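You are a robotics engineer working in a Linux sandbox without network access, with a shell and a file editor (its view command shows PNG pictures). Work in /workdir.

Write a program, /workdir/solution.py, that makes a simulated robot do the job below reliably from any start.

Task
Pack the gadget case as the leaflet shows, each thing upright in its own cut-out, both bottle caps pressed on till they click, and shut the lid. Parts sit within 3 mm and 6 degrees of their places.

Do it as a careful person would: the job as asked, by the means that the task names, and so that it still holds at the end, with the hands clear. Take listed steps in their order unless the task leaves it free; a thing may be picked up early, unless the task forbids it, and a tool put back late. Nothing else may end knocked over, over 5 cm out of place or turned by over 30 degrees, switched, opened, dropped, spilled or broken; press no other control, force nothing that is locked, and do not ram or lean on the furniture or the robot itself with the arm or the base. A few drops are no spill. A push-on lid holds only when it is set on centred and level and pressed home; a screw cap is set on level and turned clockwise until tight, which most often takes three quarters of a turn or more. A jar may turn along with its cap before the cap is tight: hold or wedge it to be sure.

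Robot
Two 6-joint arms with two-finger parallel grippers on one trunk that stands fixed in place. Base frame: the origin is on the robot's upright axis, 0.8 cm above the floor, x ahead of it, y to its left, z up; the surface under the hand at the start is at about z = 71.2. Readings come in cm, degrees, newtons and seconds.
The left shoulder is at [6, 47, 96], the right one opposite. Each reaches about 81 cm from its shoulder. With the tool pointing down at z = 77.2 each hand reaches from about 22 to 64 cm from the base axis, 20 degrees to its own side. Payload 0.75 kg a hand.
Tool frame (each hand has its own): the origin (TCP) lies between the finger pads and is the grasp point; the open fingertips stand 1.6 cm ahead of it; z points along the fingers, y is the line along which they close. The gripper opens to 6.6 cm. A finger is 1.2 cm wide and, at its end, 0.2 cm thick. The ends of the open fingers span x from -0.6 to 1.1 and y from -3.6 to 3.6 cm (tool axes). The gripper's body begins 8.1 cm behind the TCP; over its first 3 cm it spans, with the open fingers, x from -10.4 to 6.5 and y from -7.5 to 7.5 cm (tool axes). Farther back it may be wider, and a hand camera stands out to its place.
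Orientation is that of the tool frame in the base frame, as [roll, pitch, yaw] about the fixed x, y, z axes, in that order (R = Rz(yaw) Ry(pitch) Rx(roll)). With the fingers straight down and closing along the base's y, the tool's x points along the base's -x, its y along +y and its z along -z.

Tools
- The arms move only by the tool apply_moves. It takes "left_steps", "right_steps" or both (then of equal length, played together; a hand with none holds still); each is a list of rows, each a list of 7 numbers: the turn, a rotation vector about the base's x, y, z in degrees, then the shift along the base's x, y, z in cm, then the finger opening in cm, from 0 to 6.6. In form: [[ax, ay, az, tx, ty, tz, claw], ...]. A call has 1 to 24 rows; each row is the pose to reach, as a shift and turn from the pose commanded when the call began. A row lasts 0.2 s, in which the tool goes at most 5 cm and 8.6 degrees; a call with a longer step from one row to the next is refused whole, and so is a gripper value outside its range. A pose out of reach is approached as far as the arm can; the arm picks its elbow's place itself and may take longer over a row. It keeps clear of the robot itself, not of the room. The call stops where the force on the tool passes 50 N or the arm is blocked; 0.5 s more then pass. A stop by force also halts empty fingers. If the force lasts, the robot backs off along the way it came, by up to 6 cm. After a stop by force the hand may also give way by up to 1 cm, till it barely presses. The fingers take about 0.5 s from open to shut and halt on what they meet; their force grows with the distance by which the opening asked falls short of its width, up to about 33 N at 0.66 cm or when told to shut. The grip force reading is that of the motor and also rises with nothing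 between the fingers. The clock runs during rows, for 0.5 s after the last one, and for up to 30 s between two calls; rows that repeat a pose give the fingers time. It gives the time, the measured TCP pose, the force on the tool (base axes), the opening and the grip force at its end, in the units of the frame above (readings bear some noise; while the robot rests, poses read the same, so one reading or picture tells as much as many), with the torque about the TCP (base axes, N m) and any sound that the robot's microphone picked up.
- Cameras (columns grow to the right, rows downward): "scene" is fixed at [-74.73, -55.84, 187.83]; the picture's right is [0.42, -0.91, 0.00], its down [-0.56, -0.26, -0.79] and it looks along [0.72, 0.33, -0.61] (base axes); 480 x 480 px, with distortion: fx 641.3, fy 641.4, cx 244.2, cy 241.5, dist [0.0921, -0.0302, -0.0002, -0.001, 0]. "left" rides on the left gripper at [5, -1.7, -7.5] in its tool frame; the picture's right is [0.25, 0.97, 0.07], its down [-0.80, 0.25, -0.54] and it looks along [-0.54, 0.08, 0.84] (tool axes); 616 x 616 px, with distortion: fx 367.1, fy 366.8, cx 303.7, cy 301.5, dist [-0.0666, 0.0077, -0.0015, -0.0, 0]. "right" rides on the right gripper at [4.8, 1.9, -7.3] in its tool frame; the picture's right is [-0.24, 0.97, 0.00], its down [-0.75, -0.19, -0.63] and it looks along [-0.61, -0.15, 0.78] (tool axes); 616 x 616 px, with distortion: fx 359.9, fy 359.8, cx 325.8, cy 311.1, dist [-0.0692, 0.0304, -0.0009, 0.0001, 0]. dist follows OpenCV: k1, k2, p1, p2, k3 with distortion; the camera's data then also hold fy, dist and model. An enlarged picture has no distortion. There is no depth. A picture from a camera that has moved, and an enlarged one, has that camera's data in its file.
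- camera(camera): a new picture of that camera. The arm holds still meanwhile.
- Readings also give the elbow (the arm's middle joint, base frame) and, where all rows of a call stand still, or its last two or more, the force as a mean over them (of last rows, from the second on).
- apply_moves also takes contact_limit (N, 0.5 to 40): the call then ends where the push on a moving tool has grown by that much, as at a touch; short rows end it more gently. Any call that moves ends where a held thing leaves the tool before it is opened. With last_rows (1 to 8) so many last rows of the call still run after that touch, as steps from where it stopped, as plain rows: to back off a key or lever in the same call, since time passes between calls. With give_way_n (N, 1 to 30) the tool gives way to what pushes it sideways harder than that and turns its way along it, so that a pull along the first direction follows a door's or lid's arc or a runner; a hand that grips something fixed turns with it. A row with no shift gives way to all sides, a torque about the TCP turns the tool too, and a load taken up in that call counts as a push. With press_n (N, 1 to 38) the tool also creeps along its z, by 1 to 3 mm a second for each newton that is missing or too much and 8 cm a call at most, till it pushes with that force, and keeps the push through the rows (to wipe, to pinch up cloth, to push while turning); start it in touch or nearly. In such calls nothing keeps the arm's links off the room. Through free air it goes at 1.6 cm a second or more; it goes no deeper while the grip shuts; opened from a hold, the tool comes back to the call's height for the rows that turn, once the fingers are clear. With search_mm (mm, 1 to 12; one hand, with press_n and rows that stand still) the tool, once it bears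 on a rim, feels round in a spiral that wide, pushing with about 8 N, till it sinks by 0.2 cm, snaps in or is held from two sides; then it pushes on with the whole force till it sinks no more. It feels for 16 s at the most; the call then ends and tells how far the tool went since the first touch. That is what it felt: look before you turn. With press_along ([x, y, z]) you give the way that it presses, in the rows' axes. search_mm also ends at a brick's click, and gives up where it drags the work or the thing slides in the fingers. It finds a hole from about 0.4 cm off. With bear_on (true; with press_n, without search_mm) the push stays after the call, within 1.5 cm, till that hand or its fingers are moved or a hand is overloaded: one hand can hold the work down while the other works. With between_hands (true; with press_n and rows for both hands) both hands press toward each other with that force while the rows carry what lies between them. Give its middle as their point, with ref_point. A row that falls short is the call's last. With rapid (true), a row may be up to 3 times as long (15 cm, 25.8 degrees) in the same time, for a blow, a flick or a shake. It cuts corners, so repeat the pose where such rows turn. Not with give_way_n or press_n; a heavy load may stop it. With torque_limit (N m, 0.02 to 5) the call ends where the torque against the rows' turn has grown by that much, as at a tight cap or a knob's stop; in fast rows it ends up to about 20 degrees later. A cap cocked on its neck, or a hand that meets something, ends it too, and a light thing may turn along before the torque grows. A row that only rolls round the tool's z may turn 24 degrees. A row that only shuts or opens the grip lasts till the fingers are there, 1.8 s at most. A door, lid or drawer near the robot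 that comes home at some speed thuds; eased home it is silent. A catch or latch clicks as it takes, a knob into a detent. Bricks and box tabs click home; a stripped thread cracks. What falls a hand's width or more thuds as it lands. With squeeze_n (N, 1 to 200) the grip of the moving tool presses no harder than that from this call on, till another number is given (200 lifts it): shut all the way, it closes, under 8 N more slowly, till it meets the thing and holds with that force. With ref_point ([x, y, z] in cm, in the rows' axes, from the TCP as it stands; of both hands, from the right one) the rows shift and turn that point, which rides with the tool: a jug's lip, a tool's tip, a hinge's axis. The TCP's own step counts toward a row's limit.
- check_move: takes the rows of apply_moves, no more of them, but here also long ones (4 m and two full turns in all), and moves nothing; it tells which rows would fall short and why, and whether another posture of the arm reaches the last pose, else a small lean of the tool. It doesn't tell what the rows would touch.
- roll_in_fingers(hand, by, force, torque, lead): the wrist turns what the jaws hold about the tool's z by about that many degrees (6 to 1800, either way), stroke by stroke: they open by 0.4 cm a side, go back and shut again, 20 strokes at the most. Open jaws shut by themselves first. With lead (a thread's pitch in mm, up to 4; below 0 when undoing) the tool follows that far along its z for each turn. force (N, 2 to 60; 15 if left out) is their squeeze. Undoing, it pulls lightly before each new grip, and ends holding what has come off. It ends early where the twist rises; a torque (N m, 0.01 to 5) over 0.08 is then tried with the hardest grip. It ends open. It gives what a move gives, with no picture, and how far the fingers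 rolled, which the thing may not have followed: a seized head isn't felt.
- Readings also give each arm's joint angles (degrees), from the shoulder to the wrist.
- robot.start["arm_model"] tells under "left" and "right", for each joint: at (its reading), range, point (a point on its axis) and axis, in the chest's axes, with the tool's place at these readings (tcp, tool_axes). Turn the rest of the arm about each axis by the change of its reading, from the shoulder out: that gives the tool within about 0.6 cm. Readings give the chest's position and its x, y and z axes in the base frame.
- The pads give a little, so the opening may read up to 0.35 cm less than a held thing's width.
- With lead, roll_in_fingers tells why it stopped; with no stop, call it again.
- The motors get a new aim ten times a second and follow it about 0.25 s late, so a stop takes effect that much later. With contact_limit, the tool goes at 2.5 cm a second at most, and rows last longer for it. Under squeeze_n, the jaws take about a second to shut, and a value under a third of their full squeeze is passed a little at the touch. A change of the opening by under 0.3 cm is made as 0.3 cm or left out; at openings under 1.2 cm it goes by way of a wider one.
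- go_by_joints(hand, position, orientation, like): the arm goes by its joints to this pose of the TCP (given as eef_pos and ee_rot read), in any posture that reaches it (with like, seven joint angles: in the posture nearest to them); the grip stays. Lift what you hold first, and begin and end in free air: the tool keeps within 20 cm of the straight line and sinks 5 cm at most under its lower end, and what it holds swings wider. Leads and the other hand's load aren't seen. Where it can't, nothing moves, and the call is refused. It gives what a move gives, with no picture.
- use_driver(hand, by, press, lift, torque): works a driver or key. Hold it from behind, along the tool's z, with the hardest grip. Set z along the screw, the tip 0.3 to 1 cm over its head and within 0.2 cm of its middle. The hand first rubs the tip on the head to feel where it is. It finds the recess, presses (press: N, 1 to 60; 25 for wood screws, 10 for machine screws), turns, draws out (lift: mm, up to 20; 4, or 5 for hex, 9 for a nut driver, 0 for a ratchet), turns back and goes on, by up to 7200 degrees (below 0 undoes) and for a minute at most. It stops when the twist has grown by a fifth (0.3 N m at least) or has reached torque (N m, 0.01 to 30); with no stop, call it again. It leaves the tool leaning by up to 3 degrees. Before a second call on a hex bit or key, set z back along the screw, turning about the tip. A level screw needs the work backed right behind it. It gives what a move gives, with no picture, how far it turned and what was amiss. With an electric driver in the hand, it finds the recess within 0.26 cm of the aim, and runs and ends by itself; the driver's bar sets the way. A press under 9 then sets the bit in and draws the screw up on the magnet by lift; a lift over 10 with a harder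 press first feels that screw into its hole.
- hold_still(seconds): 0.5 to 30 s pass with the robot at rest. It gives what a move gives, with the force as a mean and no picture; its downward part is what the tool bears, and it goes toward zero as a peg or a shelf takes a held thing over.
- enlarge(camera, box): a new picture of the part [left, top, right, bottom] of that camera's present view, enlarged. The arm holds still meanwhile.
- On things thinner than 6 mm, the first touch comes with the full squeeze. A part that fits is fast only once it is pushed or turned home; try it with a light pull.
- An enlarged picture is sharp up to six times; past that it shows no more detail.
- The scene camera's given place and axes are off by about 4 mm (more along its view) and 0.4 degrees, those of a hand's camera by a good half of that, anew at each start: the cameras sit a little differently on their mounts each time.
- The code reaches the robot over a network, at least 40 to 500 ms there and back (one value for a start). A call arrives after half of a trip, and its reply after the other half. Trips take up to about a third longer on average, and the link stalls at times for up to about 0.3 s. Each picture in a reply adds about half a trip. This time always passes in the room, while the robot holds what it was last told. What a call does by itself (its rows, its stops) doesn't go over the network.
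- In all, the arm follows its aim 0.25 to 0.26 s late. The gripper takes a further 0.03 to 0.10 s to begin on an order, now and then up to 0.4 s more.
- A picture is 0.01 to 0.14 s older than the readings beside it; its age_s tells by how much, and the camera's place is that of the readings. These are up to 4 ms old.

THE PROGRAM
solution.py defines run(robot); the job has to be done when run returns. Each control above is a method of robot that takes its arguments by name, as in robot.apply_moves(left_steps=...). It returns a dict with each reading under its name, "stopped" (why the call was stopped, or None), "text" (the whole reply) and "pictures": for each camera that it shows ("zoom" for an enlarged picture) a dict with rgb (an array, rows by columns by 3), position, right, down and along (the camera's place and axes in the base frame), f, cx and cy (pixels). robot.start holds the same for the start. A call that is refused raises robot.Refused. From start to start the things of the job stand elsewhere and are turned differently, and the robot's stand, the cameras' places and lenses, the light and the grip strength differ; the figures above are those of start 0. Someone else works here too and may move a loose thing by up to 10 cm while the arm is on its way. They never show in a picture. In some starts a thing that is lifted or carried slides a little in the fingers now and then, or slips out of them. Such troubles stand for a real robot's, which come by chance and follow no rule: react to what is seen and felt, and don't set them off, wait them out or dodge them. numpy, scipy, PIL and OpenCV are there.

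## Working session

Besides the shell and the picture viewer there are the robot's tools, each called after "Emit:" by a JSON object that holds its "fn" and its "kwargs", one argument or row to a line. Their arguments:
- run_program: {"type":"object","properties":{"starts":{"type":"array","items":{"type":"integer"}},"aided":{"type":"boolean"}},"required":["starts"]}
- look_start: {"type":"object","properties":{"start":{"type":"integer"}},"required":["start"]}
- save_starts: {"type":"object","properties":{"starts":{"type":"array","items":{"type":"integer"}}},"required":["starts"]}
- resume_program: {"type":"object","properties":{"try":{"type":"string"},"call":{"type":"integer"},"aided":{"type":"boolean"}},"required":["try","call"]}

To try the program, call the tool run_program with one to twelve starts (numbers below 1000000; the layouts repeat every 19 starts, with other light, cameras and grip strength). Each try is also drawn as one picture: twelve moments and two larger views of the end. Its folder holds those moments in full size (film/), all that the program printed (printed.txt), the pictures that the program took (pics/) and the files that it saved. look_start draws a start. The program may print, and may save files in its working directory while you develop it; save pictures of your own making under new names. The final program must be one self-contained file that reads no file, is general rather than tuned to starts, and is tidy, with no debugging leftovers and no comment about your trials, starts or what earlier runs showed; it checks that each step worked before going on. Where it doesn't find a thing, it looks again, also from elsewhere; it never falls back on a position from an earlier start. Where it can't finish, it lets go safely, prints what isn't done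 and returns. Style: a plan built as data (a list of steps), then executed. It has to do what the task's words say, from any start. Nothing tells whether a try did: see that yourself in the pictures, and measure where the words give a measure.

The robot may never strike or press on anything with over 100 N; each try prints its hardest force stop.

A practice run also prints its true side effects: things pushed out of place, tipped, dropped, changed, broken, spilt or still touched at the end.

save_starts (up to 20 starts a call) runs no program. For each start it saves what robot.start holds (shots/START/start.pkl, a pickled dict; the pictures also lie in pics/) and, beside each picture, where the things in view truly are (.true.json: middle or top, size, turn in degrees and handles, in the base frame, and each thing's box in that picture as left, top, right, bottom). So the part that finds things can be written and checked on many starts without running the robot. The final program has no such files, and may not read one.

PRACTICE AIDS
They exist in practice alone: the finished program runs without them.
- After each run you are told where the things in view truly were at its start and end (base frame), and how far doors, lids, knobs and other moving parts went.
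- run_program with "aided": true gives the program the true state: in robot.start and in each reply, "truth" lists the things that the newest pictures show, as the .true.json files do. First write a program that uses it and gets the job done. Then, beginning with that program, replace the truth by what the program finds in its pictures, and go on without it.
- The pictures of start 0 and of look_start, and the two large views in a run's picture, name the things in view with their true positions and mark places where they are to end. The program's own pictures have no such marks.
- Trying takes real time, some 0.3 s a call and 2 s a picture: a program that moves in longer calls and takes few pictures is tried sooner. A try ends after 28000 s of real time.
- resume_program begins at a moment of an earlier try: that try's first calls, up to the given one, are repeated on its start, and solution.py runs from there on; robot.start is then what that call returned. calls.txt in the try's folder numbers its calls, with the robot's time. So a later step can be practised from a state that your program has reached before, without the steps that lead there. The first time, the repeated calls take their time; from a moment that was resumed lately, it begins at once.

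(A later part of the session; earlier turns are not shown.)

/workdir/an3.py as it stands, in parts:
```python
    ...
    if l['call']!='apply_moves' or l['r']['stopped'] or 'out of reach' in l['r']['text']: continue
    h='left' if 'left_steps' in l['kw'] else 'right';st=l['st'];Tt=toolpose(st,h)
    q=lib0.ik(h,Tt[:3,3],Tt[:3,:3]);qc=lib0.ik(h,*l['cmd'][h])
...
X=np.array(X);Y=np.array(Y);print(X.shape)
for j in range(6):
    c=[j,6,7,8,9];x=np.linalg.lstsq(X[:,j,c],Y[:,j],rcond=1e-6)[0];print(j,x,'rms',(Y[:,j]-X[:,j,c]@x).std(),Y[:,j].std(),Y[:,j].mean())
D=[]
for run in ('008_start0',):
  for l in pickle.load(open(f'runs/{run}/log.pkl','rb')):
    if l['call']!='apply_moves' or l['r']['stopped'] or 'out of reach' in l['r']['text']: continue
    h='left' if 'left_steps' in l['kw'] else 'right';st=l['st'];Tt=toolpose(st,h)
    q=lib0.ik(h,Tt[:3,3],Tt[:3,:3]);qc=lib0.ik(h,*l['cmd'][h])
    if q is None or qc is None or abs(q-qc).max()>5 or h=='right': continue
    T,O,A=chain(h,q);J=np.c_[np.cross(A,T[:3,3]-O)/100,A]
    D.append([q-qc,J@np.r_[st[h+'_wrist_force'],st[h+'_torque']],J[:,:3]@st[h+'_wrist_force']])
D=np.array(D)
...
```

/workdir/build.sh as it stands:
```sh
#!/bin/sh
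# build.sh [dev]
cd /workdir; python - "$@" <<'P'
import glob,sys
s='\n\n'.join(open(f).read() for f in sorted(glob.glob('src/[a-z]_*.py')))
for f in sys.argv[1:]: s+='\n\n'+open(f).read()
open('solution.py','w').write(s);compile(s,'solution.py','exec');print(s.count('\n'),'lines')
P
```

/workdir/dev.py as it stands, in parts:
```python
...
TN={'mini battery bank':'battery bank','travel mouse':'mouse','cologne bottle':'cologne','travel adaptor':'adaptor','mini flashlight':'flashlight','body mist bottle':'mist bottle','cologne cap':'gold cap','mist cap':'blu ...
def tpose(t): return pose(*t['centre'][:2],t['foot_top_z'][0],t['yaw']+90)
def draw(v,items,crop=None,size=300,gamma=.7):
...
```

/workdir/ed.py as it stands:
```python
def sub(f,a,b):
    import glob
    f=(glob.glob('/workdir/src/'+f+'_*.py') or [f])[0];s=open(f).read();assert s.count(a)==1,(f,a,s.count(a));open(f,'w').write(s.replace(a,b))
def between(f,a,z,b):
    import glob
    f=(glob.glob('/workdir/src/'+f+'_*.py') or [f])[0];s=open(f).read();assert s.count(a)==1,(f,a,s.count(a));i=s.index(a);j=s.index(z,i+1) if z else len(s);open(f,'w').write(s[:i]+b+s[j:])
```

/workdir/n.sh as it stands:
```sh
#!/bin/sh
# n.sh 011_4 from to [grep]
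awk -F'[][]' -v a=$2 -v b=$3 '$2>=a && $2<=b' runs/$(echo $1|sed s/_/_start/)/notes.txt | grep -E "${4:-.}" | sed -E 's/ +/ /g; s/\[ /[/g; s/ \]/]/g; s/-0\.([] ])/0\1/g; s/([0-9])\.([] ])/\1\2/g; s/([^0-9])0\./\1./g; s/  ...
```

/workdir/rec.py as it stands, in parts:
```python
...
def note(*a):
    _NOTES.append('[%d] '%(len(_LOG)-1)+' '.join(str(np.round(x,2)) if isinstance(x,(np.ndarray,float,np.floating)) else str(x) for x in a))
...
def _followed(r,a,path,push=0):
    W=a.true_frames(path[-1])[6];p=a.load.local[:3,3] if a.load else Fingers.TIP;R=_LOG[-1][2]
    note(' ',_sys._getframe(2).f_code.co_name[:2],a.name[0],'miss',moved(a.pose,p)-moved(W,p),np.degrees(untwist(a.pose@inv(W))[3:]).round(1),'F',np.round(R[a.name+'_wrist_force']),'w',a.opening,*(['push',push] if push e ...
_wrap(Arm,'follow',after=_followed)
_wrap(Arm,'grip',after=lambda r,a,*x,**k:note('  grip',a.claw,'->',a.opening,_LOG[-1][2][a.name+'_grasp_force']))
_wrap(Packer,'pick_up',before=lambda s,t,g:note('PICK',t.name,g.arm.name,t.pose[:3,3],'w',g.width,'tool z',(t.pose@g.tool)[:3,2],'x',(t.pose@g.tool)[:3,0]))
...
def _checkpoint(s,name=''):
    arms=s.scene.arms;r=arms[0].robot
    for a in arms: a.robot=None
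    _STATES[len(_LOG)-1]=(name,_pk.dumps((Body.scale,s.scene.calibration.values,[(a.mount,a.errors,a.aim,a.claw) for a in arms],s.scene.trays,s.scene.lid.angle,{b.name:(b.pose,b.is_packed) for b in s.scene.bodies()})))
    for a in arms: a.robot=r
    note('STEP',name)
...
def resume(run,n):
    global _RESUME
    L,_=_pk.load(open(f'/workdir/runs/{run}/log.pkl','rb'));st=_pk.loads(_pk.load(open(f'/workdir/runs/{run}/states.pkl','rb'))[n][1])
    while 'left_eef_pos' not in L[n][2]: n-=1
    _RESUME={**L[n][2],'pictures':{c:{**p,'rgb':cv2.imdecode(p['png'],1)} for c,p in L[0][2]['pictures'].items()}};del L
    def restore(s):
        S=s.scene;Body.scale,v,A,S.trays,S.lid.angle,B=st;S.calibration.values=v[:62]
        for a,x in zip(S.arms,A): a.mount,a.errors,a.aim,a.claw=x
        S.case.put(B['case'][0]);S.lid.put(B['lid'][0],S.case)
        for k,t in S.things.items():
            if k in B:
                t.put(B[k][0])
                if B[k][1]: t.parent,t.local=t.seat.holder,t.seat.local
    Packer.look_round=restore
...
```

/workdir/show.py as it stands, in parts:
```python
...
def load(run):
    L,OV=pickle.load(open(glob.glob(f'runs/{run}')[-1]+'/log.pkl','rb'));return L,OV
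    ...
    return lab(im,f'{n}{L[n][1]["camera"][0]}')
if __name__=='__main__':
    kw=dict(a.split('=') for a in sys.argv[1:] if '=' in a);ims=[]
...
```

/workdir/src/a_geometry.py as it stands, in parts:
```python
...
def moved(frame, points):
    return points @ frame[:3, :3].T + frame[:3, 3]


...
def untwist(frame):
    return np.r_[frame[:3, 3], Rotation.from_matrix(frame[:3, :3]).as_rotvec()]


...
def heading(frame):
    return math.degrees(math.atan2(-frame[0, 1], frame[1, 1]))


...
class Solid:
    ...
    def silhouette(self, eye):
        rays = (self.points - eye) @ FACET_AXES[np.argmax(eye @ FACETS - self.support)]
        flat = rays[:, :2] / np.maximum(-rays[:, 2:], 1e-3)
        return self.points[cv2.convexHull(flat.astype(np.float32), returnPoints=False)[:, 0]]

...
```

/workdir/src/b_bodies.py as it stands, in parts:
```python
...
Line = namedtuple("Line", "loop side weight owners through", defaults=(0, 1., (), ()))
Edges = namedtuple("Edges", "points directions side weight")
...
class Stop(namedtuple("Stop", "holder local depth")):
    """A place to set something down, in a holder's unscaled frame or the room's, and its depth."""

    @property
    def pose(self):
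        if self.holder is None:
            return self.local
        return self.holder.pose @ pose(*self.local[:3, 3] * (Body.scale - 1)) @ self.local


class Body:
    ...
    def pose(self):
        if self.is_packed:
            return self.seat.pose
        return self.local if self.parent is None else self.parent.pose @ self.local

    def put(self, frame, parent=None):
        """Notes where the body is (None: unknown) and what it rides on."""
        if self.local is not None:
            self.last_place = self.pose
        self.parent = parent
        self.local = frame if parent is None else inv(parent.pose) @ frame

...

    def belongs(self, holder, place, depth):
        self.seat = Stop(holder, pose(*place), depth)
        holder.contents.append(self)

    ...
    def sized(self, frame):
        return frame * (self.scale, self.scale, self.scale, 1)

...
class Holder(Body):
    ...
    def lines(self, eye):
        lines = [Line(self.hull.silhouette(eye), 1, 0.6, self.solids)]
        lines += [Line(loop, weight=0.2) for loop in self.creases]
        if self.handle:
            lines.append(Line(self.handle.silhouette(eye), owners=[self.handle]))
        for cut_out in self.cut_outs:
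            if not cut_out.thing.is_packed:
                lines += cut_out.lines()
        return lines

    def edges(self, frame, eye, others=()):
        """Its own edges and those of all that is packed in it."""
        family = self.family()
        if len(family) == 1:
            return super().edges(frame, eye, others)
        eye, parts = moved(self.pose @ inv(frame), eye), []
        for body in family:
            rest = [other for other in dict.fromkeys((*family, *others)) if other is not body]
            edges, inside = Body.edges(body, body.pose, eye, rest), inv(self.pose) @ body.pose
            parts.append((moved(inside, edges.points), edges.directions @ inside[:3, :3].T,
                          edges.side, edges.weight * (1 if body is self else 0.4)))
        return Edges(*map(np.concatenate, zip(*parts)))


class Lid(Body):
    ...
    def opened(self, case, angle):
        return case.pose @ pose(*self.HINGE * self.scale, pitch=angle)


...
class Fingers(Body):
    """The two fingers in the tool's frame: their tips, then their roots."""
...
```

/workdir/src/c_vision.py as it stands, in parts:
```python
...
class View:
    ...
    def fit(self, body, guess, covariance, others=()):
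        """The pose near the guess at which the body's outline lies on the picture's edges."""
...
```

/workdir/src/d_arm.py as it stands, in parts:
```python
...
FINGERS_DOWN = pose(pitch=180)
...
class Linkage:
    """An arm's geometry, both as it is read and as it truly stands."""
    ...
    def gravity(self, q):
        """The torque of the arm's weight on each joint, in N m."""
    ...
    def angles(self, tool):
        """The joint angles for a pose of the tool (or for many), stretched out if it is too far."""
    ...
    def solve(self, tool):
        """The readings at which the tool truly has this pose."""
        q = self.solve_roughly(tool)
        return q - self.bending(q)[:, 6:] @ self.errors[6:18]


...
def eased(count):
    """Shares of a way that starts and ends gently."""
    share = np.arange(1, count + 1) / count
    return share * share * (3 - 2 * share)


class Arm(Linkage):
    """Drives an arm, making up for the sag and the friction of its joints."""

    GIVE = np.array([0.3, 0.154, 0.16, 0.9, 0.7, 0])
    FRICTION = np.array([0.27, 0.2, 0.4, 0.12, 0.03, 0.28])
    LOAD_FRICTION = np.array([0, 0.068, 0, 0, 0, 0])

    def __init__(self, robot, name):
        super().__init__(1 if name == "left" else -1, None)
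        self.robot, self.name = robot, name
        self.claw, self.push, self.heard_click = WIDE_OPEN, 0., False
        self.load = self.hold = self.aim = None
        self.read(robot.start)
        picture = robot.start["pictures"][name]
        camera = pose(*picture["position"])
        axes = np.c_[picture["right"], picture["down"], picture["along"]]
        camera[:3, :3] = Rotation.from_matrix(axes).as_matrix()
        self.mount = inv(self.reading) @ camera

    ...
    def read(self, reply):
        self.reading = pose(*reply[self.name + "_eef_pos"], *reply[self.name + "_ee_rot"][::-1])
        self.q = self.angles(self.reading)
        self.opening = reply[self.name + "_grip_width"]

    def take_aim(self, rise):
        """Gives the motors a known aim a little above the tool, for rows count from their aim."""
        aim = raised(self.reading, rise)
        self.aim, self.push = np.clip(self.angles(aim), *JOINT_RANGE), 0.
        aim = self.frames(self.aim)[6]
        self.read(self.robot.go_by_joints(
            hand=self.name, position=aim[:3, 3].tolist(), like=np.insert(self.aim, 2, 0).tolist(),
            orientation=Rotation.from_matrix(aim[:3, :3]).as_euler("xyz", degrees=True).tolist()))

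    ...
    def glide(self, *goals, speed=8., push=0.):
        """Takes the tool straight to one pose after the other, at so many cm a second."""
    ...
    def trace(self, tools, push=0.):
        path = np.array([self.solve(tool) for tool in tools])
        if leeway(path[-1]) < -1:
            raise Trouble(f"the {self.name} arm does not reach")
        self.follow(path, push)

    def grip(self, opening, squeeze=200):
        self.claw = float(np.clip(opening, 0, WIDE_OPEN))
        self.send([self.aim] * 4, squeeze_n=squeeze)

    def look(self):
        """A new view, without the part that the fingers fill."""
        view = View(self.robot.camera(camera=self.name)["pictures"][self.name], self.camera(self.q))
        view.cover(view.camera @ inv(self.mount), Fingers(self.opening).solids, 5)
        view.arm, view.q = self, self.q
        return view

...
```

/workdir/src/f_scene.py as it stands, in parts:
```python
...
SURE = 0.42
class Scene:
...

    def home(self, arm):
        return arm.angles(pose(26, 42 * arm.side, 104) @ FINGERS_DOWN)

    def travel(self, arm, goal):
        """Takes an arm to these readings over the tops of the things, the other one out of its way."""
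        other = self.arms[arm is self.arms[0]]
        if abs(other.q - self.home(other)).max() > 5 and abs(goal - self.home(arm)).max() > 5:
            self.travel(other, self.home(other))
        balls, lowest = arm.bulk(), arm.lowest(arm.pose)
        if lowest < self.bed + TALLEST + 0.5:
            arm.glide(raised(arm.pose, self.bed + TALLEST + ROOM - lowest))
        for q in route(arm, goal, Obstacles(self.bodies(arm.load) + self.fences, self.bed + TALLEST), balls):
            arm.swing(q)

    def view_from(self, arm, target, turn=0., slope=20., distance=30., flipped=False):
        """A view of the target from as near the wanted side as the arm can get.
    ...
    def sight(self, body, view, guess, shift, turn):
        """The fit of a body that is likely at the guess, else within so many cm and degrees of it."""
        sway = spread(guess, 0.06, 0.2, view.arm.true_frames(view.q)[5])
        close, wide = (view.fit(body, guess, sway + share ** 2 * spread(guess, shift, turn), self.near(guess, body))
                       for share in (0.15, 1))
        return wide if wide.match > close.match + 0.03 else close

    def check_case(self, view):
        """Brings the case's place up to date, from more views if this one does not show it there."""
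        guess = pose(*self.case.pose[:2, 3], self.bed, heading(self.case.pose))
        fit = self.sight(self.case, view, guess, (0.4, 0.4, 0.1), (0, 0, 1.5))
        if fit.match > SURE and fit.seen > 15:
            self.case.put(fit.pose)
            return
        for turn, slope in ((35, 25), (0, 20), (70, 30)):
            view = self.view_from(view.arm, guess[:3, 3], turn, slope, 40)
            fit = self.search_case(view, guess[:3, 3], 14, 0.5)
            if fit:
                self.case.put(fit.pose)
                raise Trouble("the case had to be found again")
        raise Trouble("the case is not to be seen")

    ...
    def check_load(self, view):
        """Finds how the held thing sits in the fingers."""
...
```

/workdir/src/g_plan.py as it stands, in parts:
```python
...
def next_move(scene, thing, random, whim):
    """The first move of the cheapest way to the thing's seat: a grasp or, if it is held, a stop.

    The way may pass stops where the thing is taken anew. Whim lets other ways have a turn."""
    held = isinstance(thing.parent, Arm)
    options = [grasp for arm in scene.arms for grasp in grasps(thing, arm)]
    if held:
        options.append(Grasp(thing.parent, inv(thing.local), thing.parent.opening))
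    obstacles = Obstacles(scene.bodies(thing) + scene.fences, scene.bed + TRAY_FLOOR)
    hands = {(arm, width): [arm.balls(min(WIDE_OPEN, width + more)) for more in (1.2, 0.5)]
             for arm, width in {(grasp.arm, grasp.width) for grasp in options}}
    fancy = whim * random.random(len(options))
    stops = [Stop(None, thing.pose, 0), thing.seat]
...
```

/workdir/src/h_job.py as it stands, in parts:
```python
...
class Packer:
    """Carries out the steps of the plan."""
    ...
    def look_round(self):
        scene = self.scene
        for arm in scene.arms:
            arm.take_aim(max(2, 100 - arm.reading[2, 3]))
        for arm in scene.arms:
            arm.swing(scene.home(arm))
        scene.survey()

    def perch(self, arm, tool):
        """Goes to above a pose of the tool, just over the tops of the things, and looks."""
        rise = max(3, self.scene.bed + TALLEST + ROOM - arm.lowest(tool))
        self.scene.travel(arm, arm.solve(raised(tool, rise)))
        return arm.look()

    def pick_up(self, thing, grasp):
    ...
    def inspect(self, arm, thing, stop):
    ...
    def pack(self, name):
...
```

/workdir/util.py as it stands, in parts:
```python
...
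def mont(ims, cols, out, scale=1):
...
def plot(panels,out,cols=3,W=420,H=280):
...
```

View /workdir/tmp/a.png

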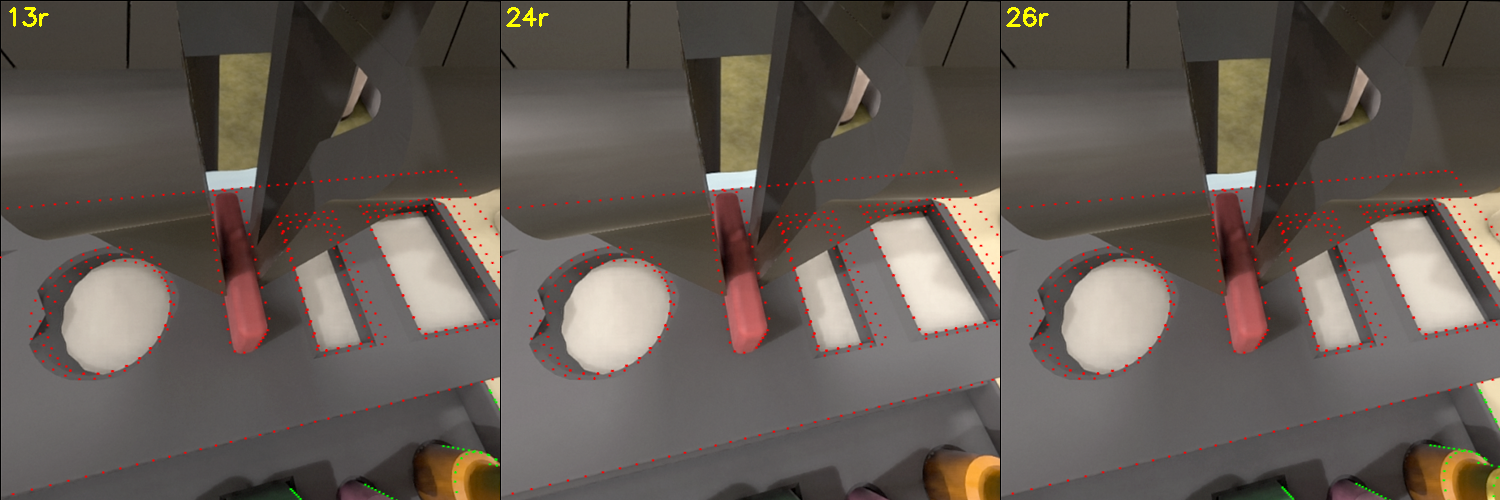

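```bash
cd /workdir && python - <<'E'
from ed import *
sub('b','''        if len(family) == 1:
            return super().edges(frame, eye, others)
''','''        if len(family) == 1:
            edges = super().edges(frame, eye, others)
            # A grip on the tab draws the foam round it inward.
            true = (abs(edges.directions[:, 1]) > 0.95) | (abs(edges.points[:, 1]) > 11.5)
            return Edges(*(column[true] for column in edges)) if self.is_held else edges
''')
sub('b','''    def belongs(self''','''    @property
    def is_held(self):
        return isinstance(self.parent, Arm)

    def belongs(self''')
sub('b','Line(self.hull.silhouette(eye), 1, 0.6, self.solids)','Line(self.hull.silhouette(eye), int(self.parent is None), 0.6, self.solids)')
sub('g','held = isinstance(thing.parent, Arm)','held = thing.is_held')
sub('f','return wide if wide.match > close.match + 0.03 else close','return wide if wide.match > close.match + 0.02 + 0.5 / (wide.seen + 1) else close')
E
cat > x1.py <<'E'
resume('011_start13',428)
def _run(robot):
    P=Packer(robot);P.look_round();S=P.scene;t=S.insert
    g=next_move(S,t,P.random,0);arm=g.arm;P.pick_up(t,g);stop=t.seat
    def goal(z=0,x=0,y=0): return stop.pose@pose(x,y,z)@inv(t.local)
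    side=np.sign((t.local)[0,0])
    v=P.perch(arm,goal(0,4 if side>0 else -5));S.check_load(v);S.check_case(v)
    for x,y in ((0,0),(0,.2),(0,-.2),(0,.35),(0,-.35),(.2,0),(-.2,0),(.35,0),(-.35,0),(0,0)):
        arm.glide(goal(4.5,x,y),goal(2.2,x,y));v=arm.look();S.check_load(v)
        arm.glide(goal(1.8,x,y),goal(-.1,x,y),speed=2.5,push=3);note('RESULT',x,y,untwist(inv(stop.pose)@t.pose)*[1,1,1,57,57,57])
    arm.load=None;t.put(stop.pose,stop.holder);arm.grip(2);P.inspect(arm,t,stop)
    try:
        for n in ["insert", "earbud case", "mint tin", "card reader", "cable reel"]: P.pack(n)
    finally: _checkpoint(P,'lid')
    arm=S.arms[1]
    def at(angle,back=0):
        p=moved(S.lid.sized(S.lid.opened(S.case,angle)),np.array([-15,13.2*arm.side,1.]))
        return pose(*p,heading(S.case.pose),-80)@FINGERS_DOWN@pose(*-Fingers.PAD-(0,0,back))
    arm.claw=2.5;S.travel(arm,arm.solve(at(105,5)));v=arm.look();S.sight(S.lid,v,S.lid.pose,.3,1);arm.glide(at(105),speed=4);arm.grip(0,8)
    for a,b in((105,85),(85,60)):
        arm.trace([at(x) for x in a+(b-a)*eased(12)]);S.lid.put(S.lid.opened(S.case,b),S.case);v=arm.look();S.sight(S.lid,v,S.lid.pose,.3,1)
    arm.grip(2);arm.look();arm.glide(at(60,8),speed=4);arm.look()
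E
./build.sh rec.py x1.py
```

```text
1654 lines
```

Emit:
{"fn": "resume_program", "kwargs": {
  "try": "011_start13",
  "call": 428,
  "aided": true
}}

```text
start 13: the program ran to its end; ended at 1115 s after 81 calls; force stops 0; side effects: pack insert is still touched; picture: runs/015_start13/film.png
truly, at the start (base frame, cm): gadget case middle [47.1, 0.0, 73.8], turned -94.0 degrees; foam insert middle [50.3, -32.3, 73.7], turned 83.0 degrees; mini battery bank middle [34.7, -21.1, 72.9], turned 89.0 degrees; folding charger middle [39.2, 21.6, 73.0], turned 84.0 degrees; fast charger middle [46.0, 38.4, 73.0], turned 105.0 degrees; travel mouse middle [57.8, 36.8, 73.1], turned -141.0 degrees; cologne bottle middle [55.3, 31.4, 75.0], turned -50.0 degrees; lip balm middle [39.9, -33.2, 75.0], turned 169.0 degrees; travel adaptor middle [40.0, 39.9, 74.3], turned -108.0 degrees; mini flashlight middle [41.6, -27.5, 75.1], turned -50.0 degrees; body mist bottle middle [46.9, 32.4, 74.8], turned 11.0 degrees; earbud case middle [57.0, 19.2, 72.9], turned 39.0 degrees; card reader middle [33.0, -29.2, 72.7], turned 49.0 degrees; cable reel middle [38.7, 28.6, 72.9], turned 178.0 degrees; mint tin middle [46.2, 23.5, 72.7], turned 104.0 degrees; cologne cap middle [32.4, -38.2, 72.6], turned -1.0 degrees
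truly, at the end (base frame, cm): gadget case middle [46.3, -0.6, 73.8], turned -94.0 degrees; foam insert middle [32.8, -1.8, 97.7], turned -84.0 degrees; mini battery bank middle [42.7, 8.5, 73.1], turned -94.0 degrees; folding charger middle [42.3, 2.5, 73.2], turned -93.0 degrees; fast charger middle [42.0, -2.7, 73.2], turned -92.0 degrees; travel mouse middle [41.7, -8.6, 73.3], turned -94.0 degrees; cologne bottle middle [52.1, 8.9, 75.1], turned -157.0 degrees; lip balm middle [51.9, 4.1, 75.2], turned 81.0 degrees; travel adaptor middle [51.6, -0.6, 74.5], turned 86.0 degrees; mini flashlight middle [51.1, -5.6, 75.3], turned -140.0 degrees; body mist bottle middle [50.8, -10.7, 75.0], turned 86.0 degrees; earbud case middle [57.0, 19.2, 72.9], turned 39.0 degrees; card reader middle [33.0, -29.2, 72.7], turned 49.0 degrees; cable reel middle [38.7, 28.6, 72.9], turned 178.0 degrees; cologne cap middle [52.1, 8.9, 78.2], turned -81.0 degrees; pocket zip middle [35.1, -57.9, 81.4], slid to 0.0 (shut 0.0, open 31.0)
truly, parts that move: gadget case lid turns from 0 (shut) to 105 (open) degrees: 105 at the start, 105 to 105 on the way, 105 at the end; pocket zip slides from 0 (shut) to 310 (open) mm: 0 at the start, 0 to 0 on the way, 0 at the end
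65 the case is not to be seen | 73 the case is not to be seen | 81 the case is not to be seen | 81 the case is not to be seen
calls 82 pics 28 real 287 cpu 59
```

```bash
cd /workdir && ./n.sh 015_13 8 58 'RESULT|insert|case|PICK|PUT|grip|push'; rm -f tmp/*.png; python show.py 015_13 9-15 43-52 s=450 c=3
```

```text
[8] grip .0 -> .87 10.4
[13] insert m.81 s19 [-.01 .01 -.11] [.2 -.3 -.1]
[13] case m.59 s15 [.08 -.09 .03] [-.1 -.1 .2]
[13] case m.59 s15 [.08 -.1 .02] [0 0 .4]
[15] insert m.87 s19 [-.03 0 -.15] [.1 .1 -.1]
[16] tr r [-.13 -.08 -.05] [-.1 .1 -.1] F [0 -1 4] w .84 push 3
[16] RESULT 0 0 [-.13 -.09 -.15 -.09 .1 -.11]
[18] insert m.84 s20 [-.02 -.06 -.14] [-1 0 -.2]
[19] tr r [-.16 -.32 -.41] [-.5 .3 -.1] F [-8 -8 3] w .8 push 3
[19] RESULT 0 .2 [-.14 -.13 -.51 -.52 .28 -.14]
[21] insert m.88 s19 [-.02 -.01 -.14] [-.3 0 -.2]
[22] tr r [-.14 -.39 0] [-.8 .2 -.1] F [-5 -7 5] w .84 push 3
[22] RESULT 0 -.2 [-.11 -.6 -.1 -.77 .17 -.13]
[24] insert m.83 s20 [-.02 -.06 -.14] [-1 0 -.1]
[25] tr r [-.02 -.3 -.15] [-.1 .1 -.1] F [1 2 3] w .8 push 3
[25] RESULT 0 .35 [0 .05 -.25 -.08 .09 -.14]
[27] insert m.88 s19 [-.02 0 -.13] [0 .1 -.1]
[28] tr r [-.17 -.27 -.02] [-.5 .3 0] F [-5 -8 6] w .84 push 3
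[28] RESULT 0 -.35 [-.15 -.63 -.12 -.51 .25 -.01]
[30] insert m.83 s20 [-.02 -.06 -.13] [-1 .1 -.2]
[31] tr r [-.2 -.14 -.05] [-.3 .3 -.1] F [-3 -2 5] w .84 push 3
[31] RESULT .2 0 [.01 -.15 -.15 -.33 .31 -.1]
[33] insert m.86 s20 [-.02 -.05 -.12] [-1 0 -.3]
[34] tr r [.13 .01 .43] [.3 -.3 -.2] F [-3 -4 7] w .8 push 3
[34] RESULT -.2 0 [-.07 .02 .33 .31 -.32 -.17]
[36] insert m.78 s20 [-.46 .05 -.28] [-.3 3.6 .4]
[37] tr r [-.44 -.01 -.26] [-.3 .3 .2] F [-6 -9 2] w .8 push 3
[37] RESULT .35 0 [-.09 -.04 -.36 -.29 .28 .21]
[39] insert m.75 s21 [-.42 .06 -.32] [.2 3.1 .1]
[40] tr r [.19 -.15 .16] [.2 -.1 -.3] F [0 2 5] w .84 push 3
[40] RESULT -.35 0 [-.16 -.14 .06 .17 -.09 -.25]
[42] insert m.76 s21 [-.38 -.01 -.29] [-1 4.3 -.1]
[43] tr r [-.08 -.24 -.04] [-.6 0 0] F [-1 -1 5] w .84 push 3
[43] RESULT 0 0 [-.07 -.24 -.14 -.61 0 .04]
[44] grip 2.0 -> 2.05 .2
[46] case m.74 s23 [-.03 .02 .04] [0 .1 0]
[46] case m.74 s23 [-.03 .02 .05] [-.1 .1 0]
[46] insert m.31 s81 [.09 .37 .08] [-.3 0 0]
[46] insert m.80 s75 [-.05 -1.13 .36] [-4.5 .9 -.2]
[46] STEP insert
[46] PICK insert left [42.48 -1.35 75.69] w 1.0 tool z [.15 -.09 -.98] x [-.99 .05 -.16]
[52] insert m.78 s76 [-.03 .11 -.01] [0 -.1 0]
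[52] insert m.80 s76 [-.03 .11 -.01] [-.1 -.3 -.1]
[54] insert m.77 s68 [.02 0 .02] [-.1 -.1 -.1]
[54] insert m.78 s68 [.02 0 .02] [-.1 -.4 -.1]
[56] grip .0 -> .87 10.8
[56] PUT insert case [-4.2 0 3.58] 0 depth 1.4
```

View /workdir/tmp/a.png

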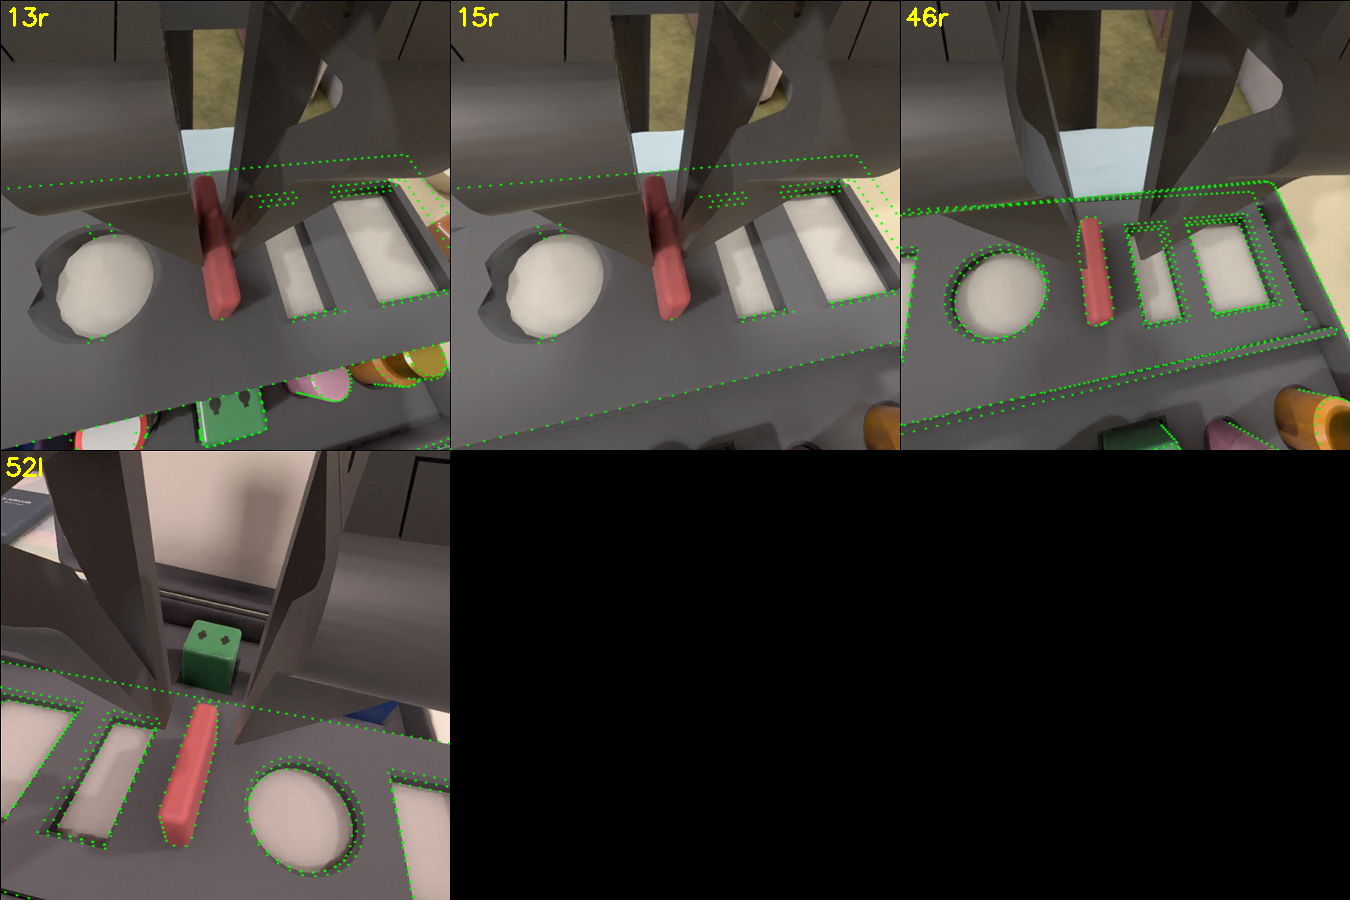

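```bash
cd /workdir && cat > tr.py <<'E'
import sys
from show import *
L,OV=load(sys.argv[1].replace('_','_start'))
for n in range(int(sys.argv[2]),min(len(L),int(sys.argv[3])+1)):
    if isinstance(L[n][2],dict):
        for t in L[n][2].get('truth',[]):
            if any(k in t['name'] for k in sys.argv[4:]): print(n,L[n][0][:3],t['name'][:12],t.get('centre'),t.get('yaw'),t.get('tilt'),t.get('foot_top_z'))
E
python tr.py 015_13 13 46 insert; python tr.py 015_13 46 46 'gadget case'
```

```text
13 cam foam insert [46.0, -0.5, 82.3] -94.0 0 [80.3, 84.3]
14 app foam insert [42.2, -0.5, 79.2] -94.0 1 [77.1, 81.3]
15 cam foam insert [42.2, -0.5, 79.2] -94.0 1 [77.1, 81.3]
16 app foam insert [42.1, -0.5, 77.0] -94.0 4 [74.1, 79.9]
17 app foam insert [42.2, -0.2, 79.3] -94.0 1 [76.9, 81.6]
18 cam foam insert [42.2, -0.2, 79.3] -94.0 1 [76.9, 81.6]
19 app foam insert [42.1, -0.4, 76.6] -94.0 1 [74.4, 78.7]
20 app foam insert [42.1, -0.6, 79.2] -94.0 1 [77.1, 81.3]
21 cam foam insert [42.1, -0.6, 79.2] -94.0 1 [77.1, 81.3]
22 app foam insert [42.1, -1.0, 77.0] -94.0 4 [74.1, 79.9]
23 app foam insert [42.1, 0.0, 79.3] -93.0 1 [77.1, 81.6]
24 cam foam insert [42.1, 0.0, 79.3] -93.0 1 [77.1, 81.6]
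25 app foam insert [42.3, -0.3, 76.8] -94.0 1 [74.7, 79.0]
26 app foam insert [42.1, -0.7, 79.2] -94.0 1 [77.1, 81.4]
27 cam foam insert [42.1, -0.7, 79.2] -94.0 1 [77.1, 81.4]
28 app foam insert [42.1, -1.0, 77.0] -94.0 4 [74.1, 79.9]
29 app foam insert [42.4, -0.5, 79.3] -94.0 2 [76.9, 81.6]
30 cam foam insert [42.4, -0.5, 79.3] -94.0 2 [76.9, 81.6]
31 app foam insert [42.2, -0.6, 77.0] -94.0 4 [74.1, 79.9]
32 app foam insert [42.0, -0.4, 79.3] -94.0 1 [77.1, 81.4]
33 cam foam insert [42.0, -0.4, 79.3] -94.0 1 [77.1, 81.4]
34 app foam insert [42.0, -0.3, 77.5] -93.0 10 [74.7, 80.3]
35 app foam insert [42.3, -0.4, 79.3] -93.0 10 [76.5, 82.1]
36 cam foam insert [42.3, -0.4, 79.3] -93.0 10 [76.5, 82.1]
37 app foam insert [42.3, -0.4, 77.0] -94.0 7 [74.2, 79.8]
38 app foam insert [42.0, -0.3, 79.5] -94.0 6 [77.0, 82.1]
39 cam foam insert [42.0, -0.3, 79.5] -94.0 6 [77.0, 82.1]
40 app foam insert [42.3, -0.6, 77.4] -94.0 7 [74.0, 80.7]
41 app foam insert [42.3, -0.5, 79.5] -94.0 5 [76.7, 82.3]
42 cam foam insert [42.3, -0.5, 79.5] -94.0 5 [76.7, 82.3]
43 app foam insert [42.3, -0.6, 77.2] -94.0 5 [74.1, 80.3]
44 app foam insert [42.2, -1.1, 77.3] -94.0 5 [74.2, 80.3]
45 app foam insert [42.2, -1.2, 77.3] -94.0 5 [74.2, 80.3]
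46 cam foam insert [42.2, -1.2, 77.3] -94.0 5 [74.2, 80.3]
46 cam gadget case [46.3, -0.6, 73.8] -94.0 0 [71.3, 76.3]
```

```bash
cd /workdir && cat > t16.py <<'E'
from show import *
# joint errors (q - aim) along with the last motion, for slow descents
for run in ('011_start13','015_start13'):
  L,OV=load(run);N=open(f'runs/{run}/notes.txt').read().split('\n')
  import re
  for l in N:
    m=re.match(r'\[(\d+)\]\s+tr (\w) miss \[(.*?)\] \[(.*?)\].*push 3$',l)
    if not m: continue
    n=int(m[1]);h='left' if m[2]=='l' else 'right';a=Linkage(1 if h=='left' else -1,None)
    R=L[n][2];T=pose(*R[h+'_eef_pos'],*R[h+'_ee_rot'][::-1]);q=a.angles(T)
    k=n-1
    while L[k][0]!='apply_moves': k-=1
    R=L[k][2];q0=a.angles(pose(*R[h+'_eef_pos'],*R[h+'_ee_rot'][::-1]))
    r=(T-a.shoulder)[:2,3];r/=norm(r);e=np.array(m[3].split(),float)
    print(n,m[2],'rad %.2f tan %.2f z %.2f'%(e[:2]@r,np.cross(r,e[:2]),e[2]),'q',q.round(0),'dq',(q-q0).round(1))
E
python t16.py 2>/dev/null
```

```text
16 r rad -0.14 tan 0.05 z -0.05 q [  54.   59.   46.   -5.   72. -123.] dq [ 0.1  1.2  2.  -0.1 -3.5  0.2]
19 r rad -0.35 tan -0.07 z -0.41 q [  54.   58.   47.   -4.   71. -123.] dq [-0.3  0.9  3.5  0.5 -4.6  0. ]
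22 r rad -0.39 tan -0.13 z -0.00 q [  54.   58.   48.   -5.   72. -123.] dq [ 0.1  2.4 -0.4 -0.8 -0.5  0.4]
25 r rad -0.25 tan -0.17 z -0.15 q [  54.   58.   47.   -4.   71. -123.] dq [-0.4  0.2  4.5  0.2 -5.5  0.1]
28 r rad -0.32 tan -0.03 z -0.02 q [  54.   58.   48.   -5.   71. -123.] dq [ 0.3  2.5 -0.6 -1.  -0.8  0.5]
31 r rad -0.23 tan 0.07 z -0.05 q [  54.   58.   47.   -4.   71. -123.] dq [-0.1  0.8  2.9  0.5 -4.2  0. ]
34 r rad 0.09 tan -0.10 z 0.43 q [  54.   57.   49.   -4.   70. -123.] dq [-0.1  1.2  1.3 -0.  -3.1  0.2]
37 r rad -0.28 tan 0.34 z -0.26 q [  55.   57.   49.   -8.   69. -121.] dq [ 1.3  0.8  3.2 -3.9 -4.7  3.1]
40 r rad -0.00 tan -0.24 z 0.16 q [  55.   57.   50.   -8.   69. -120.] dq [-0.3  2.2 -0.1  0.1 -1.6  0. ]
43 r rad -0.24 tan -0.08 z -0.04 q [  55.   56.   52.   -9.   66. -120.] dq [ 0.3  0.1  4.6 -1.1 -5.8  1. ]
```

```bash
cd /workdir && cat > t16.py <<'E'
from show import *
def motions(run,aim0=None):
  L,OV=load(run);A={h:Linkage(s,None) for h,s in(('left',1),('right',-1))};aim=dict(aim0 or {});out=[];q0={}
  for n,(name,kw,R) in enumerate(L):
    if isinstance(R,str) or 'left_eef_pos' not in R: continue
    q={h:A[h].angles(pose(*R[h+'_eef_pos'],*R[h+'_ee_rot'][::-1])) for h in A}
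    if name=='go_by_joints': aim[kw['hand']]=pose(*kw['position'],*kw['orientation'][::-1])
    if name=='apply_moves':
      h='left' if 'left_steps' in kw else 'right';a=A[h];Ts=[aim[h]]
      for r in kw[h+'_steps']:
        T=aim[h].copy();T[:3,:3]=Rotation.from_rotvec(np.radians(r[:3])).as_matrix()@T[:3,:3];T[:3,3]+=r[3:6];Ts.append(T)
      aim[h]=Ts[-1];out.append(dict(n=n,h=h,aims=a.angles(np.array(Ts)),q=q[h],q0=q0[h],tau=a.gravity(q[h]),d=(Ts[-1]-Ts[0])[:3,3],w=R[h+'_grip_width'],F=R[h+'_wrist_force'],g=R[h+'_grasp_force']))
    q0=q
  return out
if __name__=='__main__':
  M=sum([motions(r) for r in sys.argv[1:]],[])
  import matplotlib;matplotlib.use('Agg');import matplotlib.pyplot as plt
  f,ax=plt.subplots(2,3,figsize=(13,7))
  for j,a in enumerate(ax.flat):
    for sel,c in((lambda m:norm(m['d'])>6,'0.7'),(lambda m:.1<norm(m['d'])<6 and m['d'][2]<0,'r'),(lambda m:.1<norm(m['d'])<6 and m['d'][2]>0,'b')):
      S=[m for m in M if sel(m)]
      a.plot([np.arcsinh((m['aims'][-1]-m['aims'][max(0,len(m['aims'])-5)])[j]/.3) for m in S],[(m['q']-m['aims'][-1]-Arm.GIVE*m['tau'])[j] for m in S],'.',c=c,ms=4)
    a.grid();a.set_ylim(-1.3,1.3);a.set_title(j)
  plt.tight_layout();plt.savefig('tmp/b.png',dpi=80)
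E
python t16.py 011_start13 011_start1 011_start4 2>&1 | tail -3
```

```text
    import matplotlib;matplotlib.use('Agg');import matplotlib.pyplot as plt
    ^^^^^^^^^^^^^^^^^
ModuleNotFoundError: No module named 'matplotlib'
```

View /workdir/tmp/b.png

```text
The path /workdir/tmp/b.png does not exist. Please provide a valid path.
```

```bash
cd /workdir && python - <<'E'
s=open('t16.py').read();i=s.index('  import matplotlib')
s=s[:i]+'''  ims=[]
  for j in range(6):
    im=np.full((300,400,3),255,np.uint8)
    for y in (-1,-.5,0,.5,1): cv2.line(im,(0,int(150-y*120)),(400,int(150-y*120)),(200,200,200))
    cv2.line(im,(200,0),(200,300),(200,200,200))
    for sel,c in((lambda m:norm(m['d'])>6,(150,150,150)),(lambda m:.1<norm(m['d'])<6 and m['d'][2]<0,(255,0,0)),(lambda m:.1<norm(m['d'])<6 and m['d'][2]>0,(0,0,255))):
      for m in M:
        if sel(m): cv2.circle(im,(int(200+40*np.arcsinh((m['aims'][-1]-m['aims'][max(0,len(m['aims'])-5)])[j]/.3)),int(150-120*(m['q']-m['aims'][-1]-Arm.GIVE*m['tau'])[j])),2,c,-1)
    ims.append(lab(im,str(j)))
  mont(ims,3,'tmp/b.png')
'''
open('t16.py','w').write(s)
E
python t16.py 011_start13 011_start1 011_start4 2>&1 | tail -3
```

```text
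(no output)
```

View /workdir/tmp/b.png

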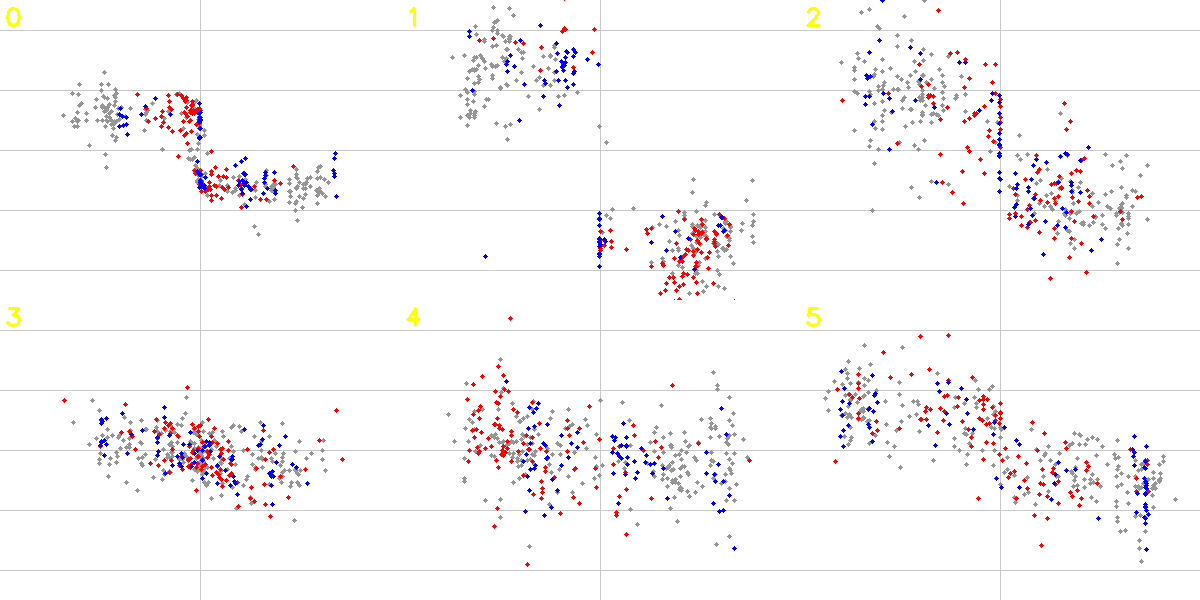

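```bash
cd /workdir && python - <<'E'
from ed import *
sub('d','0.12, 0.03, 0.28]','0.12, 0.08, 0.28]')
sub('f','''        if fit.match > SURE and fit.seen > 15:
            self.case.put(fit.pose)
            return
        for turn, slope in ((35, 25), (0, 20), (70, 30)):
            view = self.view_from(view.arm, guess[:3, 3], turn, slope, 40)
''','''        if fit.match > SURE or fit.seen < 5:
            self.case.put(fit.pose if fit.seen > 10 else self.case.pose)
            return
        arm = self.other(view.arm) if view.arm.load else view.arm
        for turn, slope in ((35, 25), (0, 20), (70, 30)):
            view = self.view_from(arm, guess[:3, 3], turn, slope, 40)
''')
sub('f','''    def home(self''','''    def other(self, arm):
        return self.arms[arm is self.arms[0]]

    def home(self''')
sub('f','other = self.arms[arm is self.arms[0]]','other = self.other(arm)')
sub('x1.py',"goal(0,4 if side>0 else -5)","goal(0,4.5)")
sub('x1.py',"((0,0),(0,.2),(0,-.2),(0,.35),(0,-.35),(.2,0),(-.2,0),(.35,0),(-.35,0),(0,0))","((0,0),(0,-.2),(0,.45),(.3,0),(-.2,0),(-.2,-.2),(0,0))")
sub('x1.py',"note('RESULT'","arm.trace([goal(-.1,.3*np.sin(np.pi*s)**.5*np.cos(4*np.pi*s),.55*np.sin(np.pi*s)**.5*np.sin(4*np.pi*s)) for s in np.linspace(0,1,23)],3);note('RESULT'")
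E
./build.sh rec.py x1.py
```

```text
1658 lines
```

Emit:
{"fn": "resume_program", "kwargs": {
  "try": "011_start13",
  "call": 428,
  "aided": true
}}

```text
start 13: the program ran to its end; ended at 1361 s after 212 calls; force stops 0; side effects: none; picture: runs/016_start13/film.png
truly, at the start (base frame, cm): gadget case middle [47.1, 0.0, 73.8], turned -94.0 degrees; foam insert middle [50.3, -32.3, 73.7], turned 83.0 degrees; mini battery bank middle [34.7, -21.1, 72.9], turned 89.0 degrees; folding charger middle [39.2, 21.6, 73.0], turned 84.0 degrees; fast charger middle [46.0, 38.4, 73.0], turned 105.0 degrees; travel mouse middle [57.8, 36.8, 73.1], turned -141.0 degrees; cologne bottle middle [55.3, 31.4, 75.0], turned -50.0 degrees; lip balm middle [39.9, -33.2, 75.0], turned 169.0 degrees; travel adaptor middle [40.0, 39.9, 74.3], turned -108.0 degrees; mini flashlight middle [41.6, -27.5, 75.1], turned -50.0 degrees; body mist bottle middle [46.9, 32.4, 74.8], turned 11.0 degrees; earbud case middle [57.0, 19.2, 72.9], turned 39.0 degrees; card reader middle [33.0, -29.2, 72.7], turned 49.0 degrees; cable reel middle [38.7, 28.6, 72.9], turned 178.0 degrees; mint tin middle [46.2, 23.5, 72.7], turned 104.0 degrees; cologne cap middle [32.4, -38.2, 72.6], turned -1.0 degrees
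truly, at the end (base frame, cm): gadget case middle [45.7, -1.8, 73.8], turned -92.0 degrees; foam insert middle [41.4, -1.6, 77.1], turned -92.0 degrees; cologne bottle middle [51.3, 8.0, 75.1], turned -156.0 degrees; lip balm middle [51.1, 3.0, 75.2], turned 83.0 degrees; travel adaptor middle [50.9, -1.7, 74.5], turned 88.0 degrees; mini flashlight middle [50.6, -6.7, 75.3], turned -139.0 degrees; body mist bottle middle [50.4, -11.8, 75.0], turned 88.0 degrees; earbud case middle [41.8, 7.5, 76.7], turned -92.0 degrees; card reader middle [41.6, 2.2, 76.5], turned -92.0 degrees; cable reel middle [41.3, -6.3, 76.6], turned 41.0 degrees; mint tin middle [41.1, -11.8, 76.5], turned -92.0 degrees; cologne cap middle [51.3, 8.0, 78.2], turned -80.0 degrees; mist cap middle [50.4, -11.8, 77.9], turned 44.0 degrees; gadget case lid middle [53.4, -2.1, 86.3], turned to 62.5 degrees (shut 0.0, open 105.0); cream goods tray middle [42.1, -31.3, 71.9], turned -97.0 degrees; near headboard cupboard flap middle [49.7, 62.4, 96.7], turned to -0.0 degrees (shut 0.0, open 90.0)
truly, parts that move: gadget case lid turns from 0 (shut) to 105 (open) degrees: 105 at the start, 62.5 to 105 on the way, 62.5 at the end; near headboard cupboard flap turns from 0 (shut) to 90 (open) degrees: -0 at the start, -0 to -0 on the way, -0 at the end

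calls 213 pics 61 real 527 cpu 25
```

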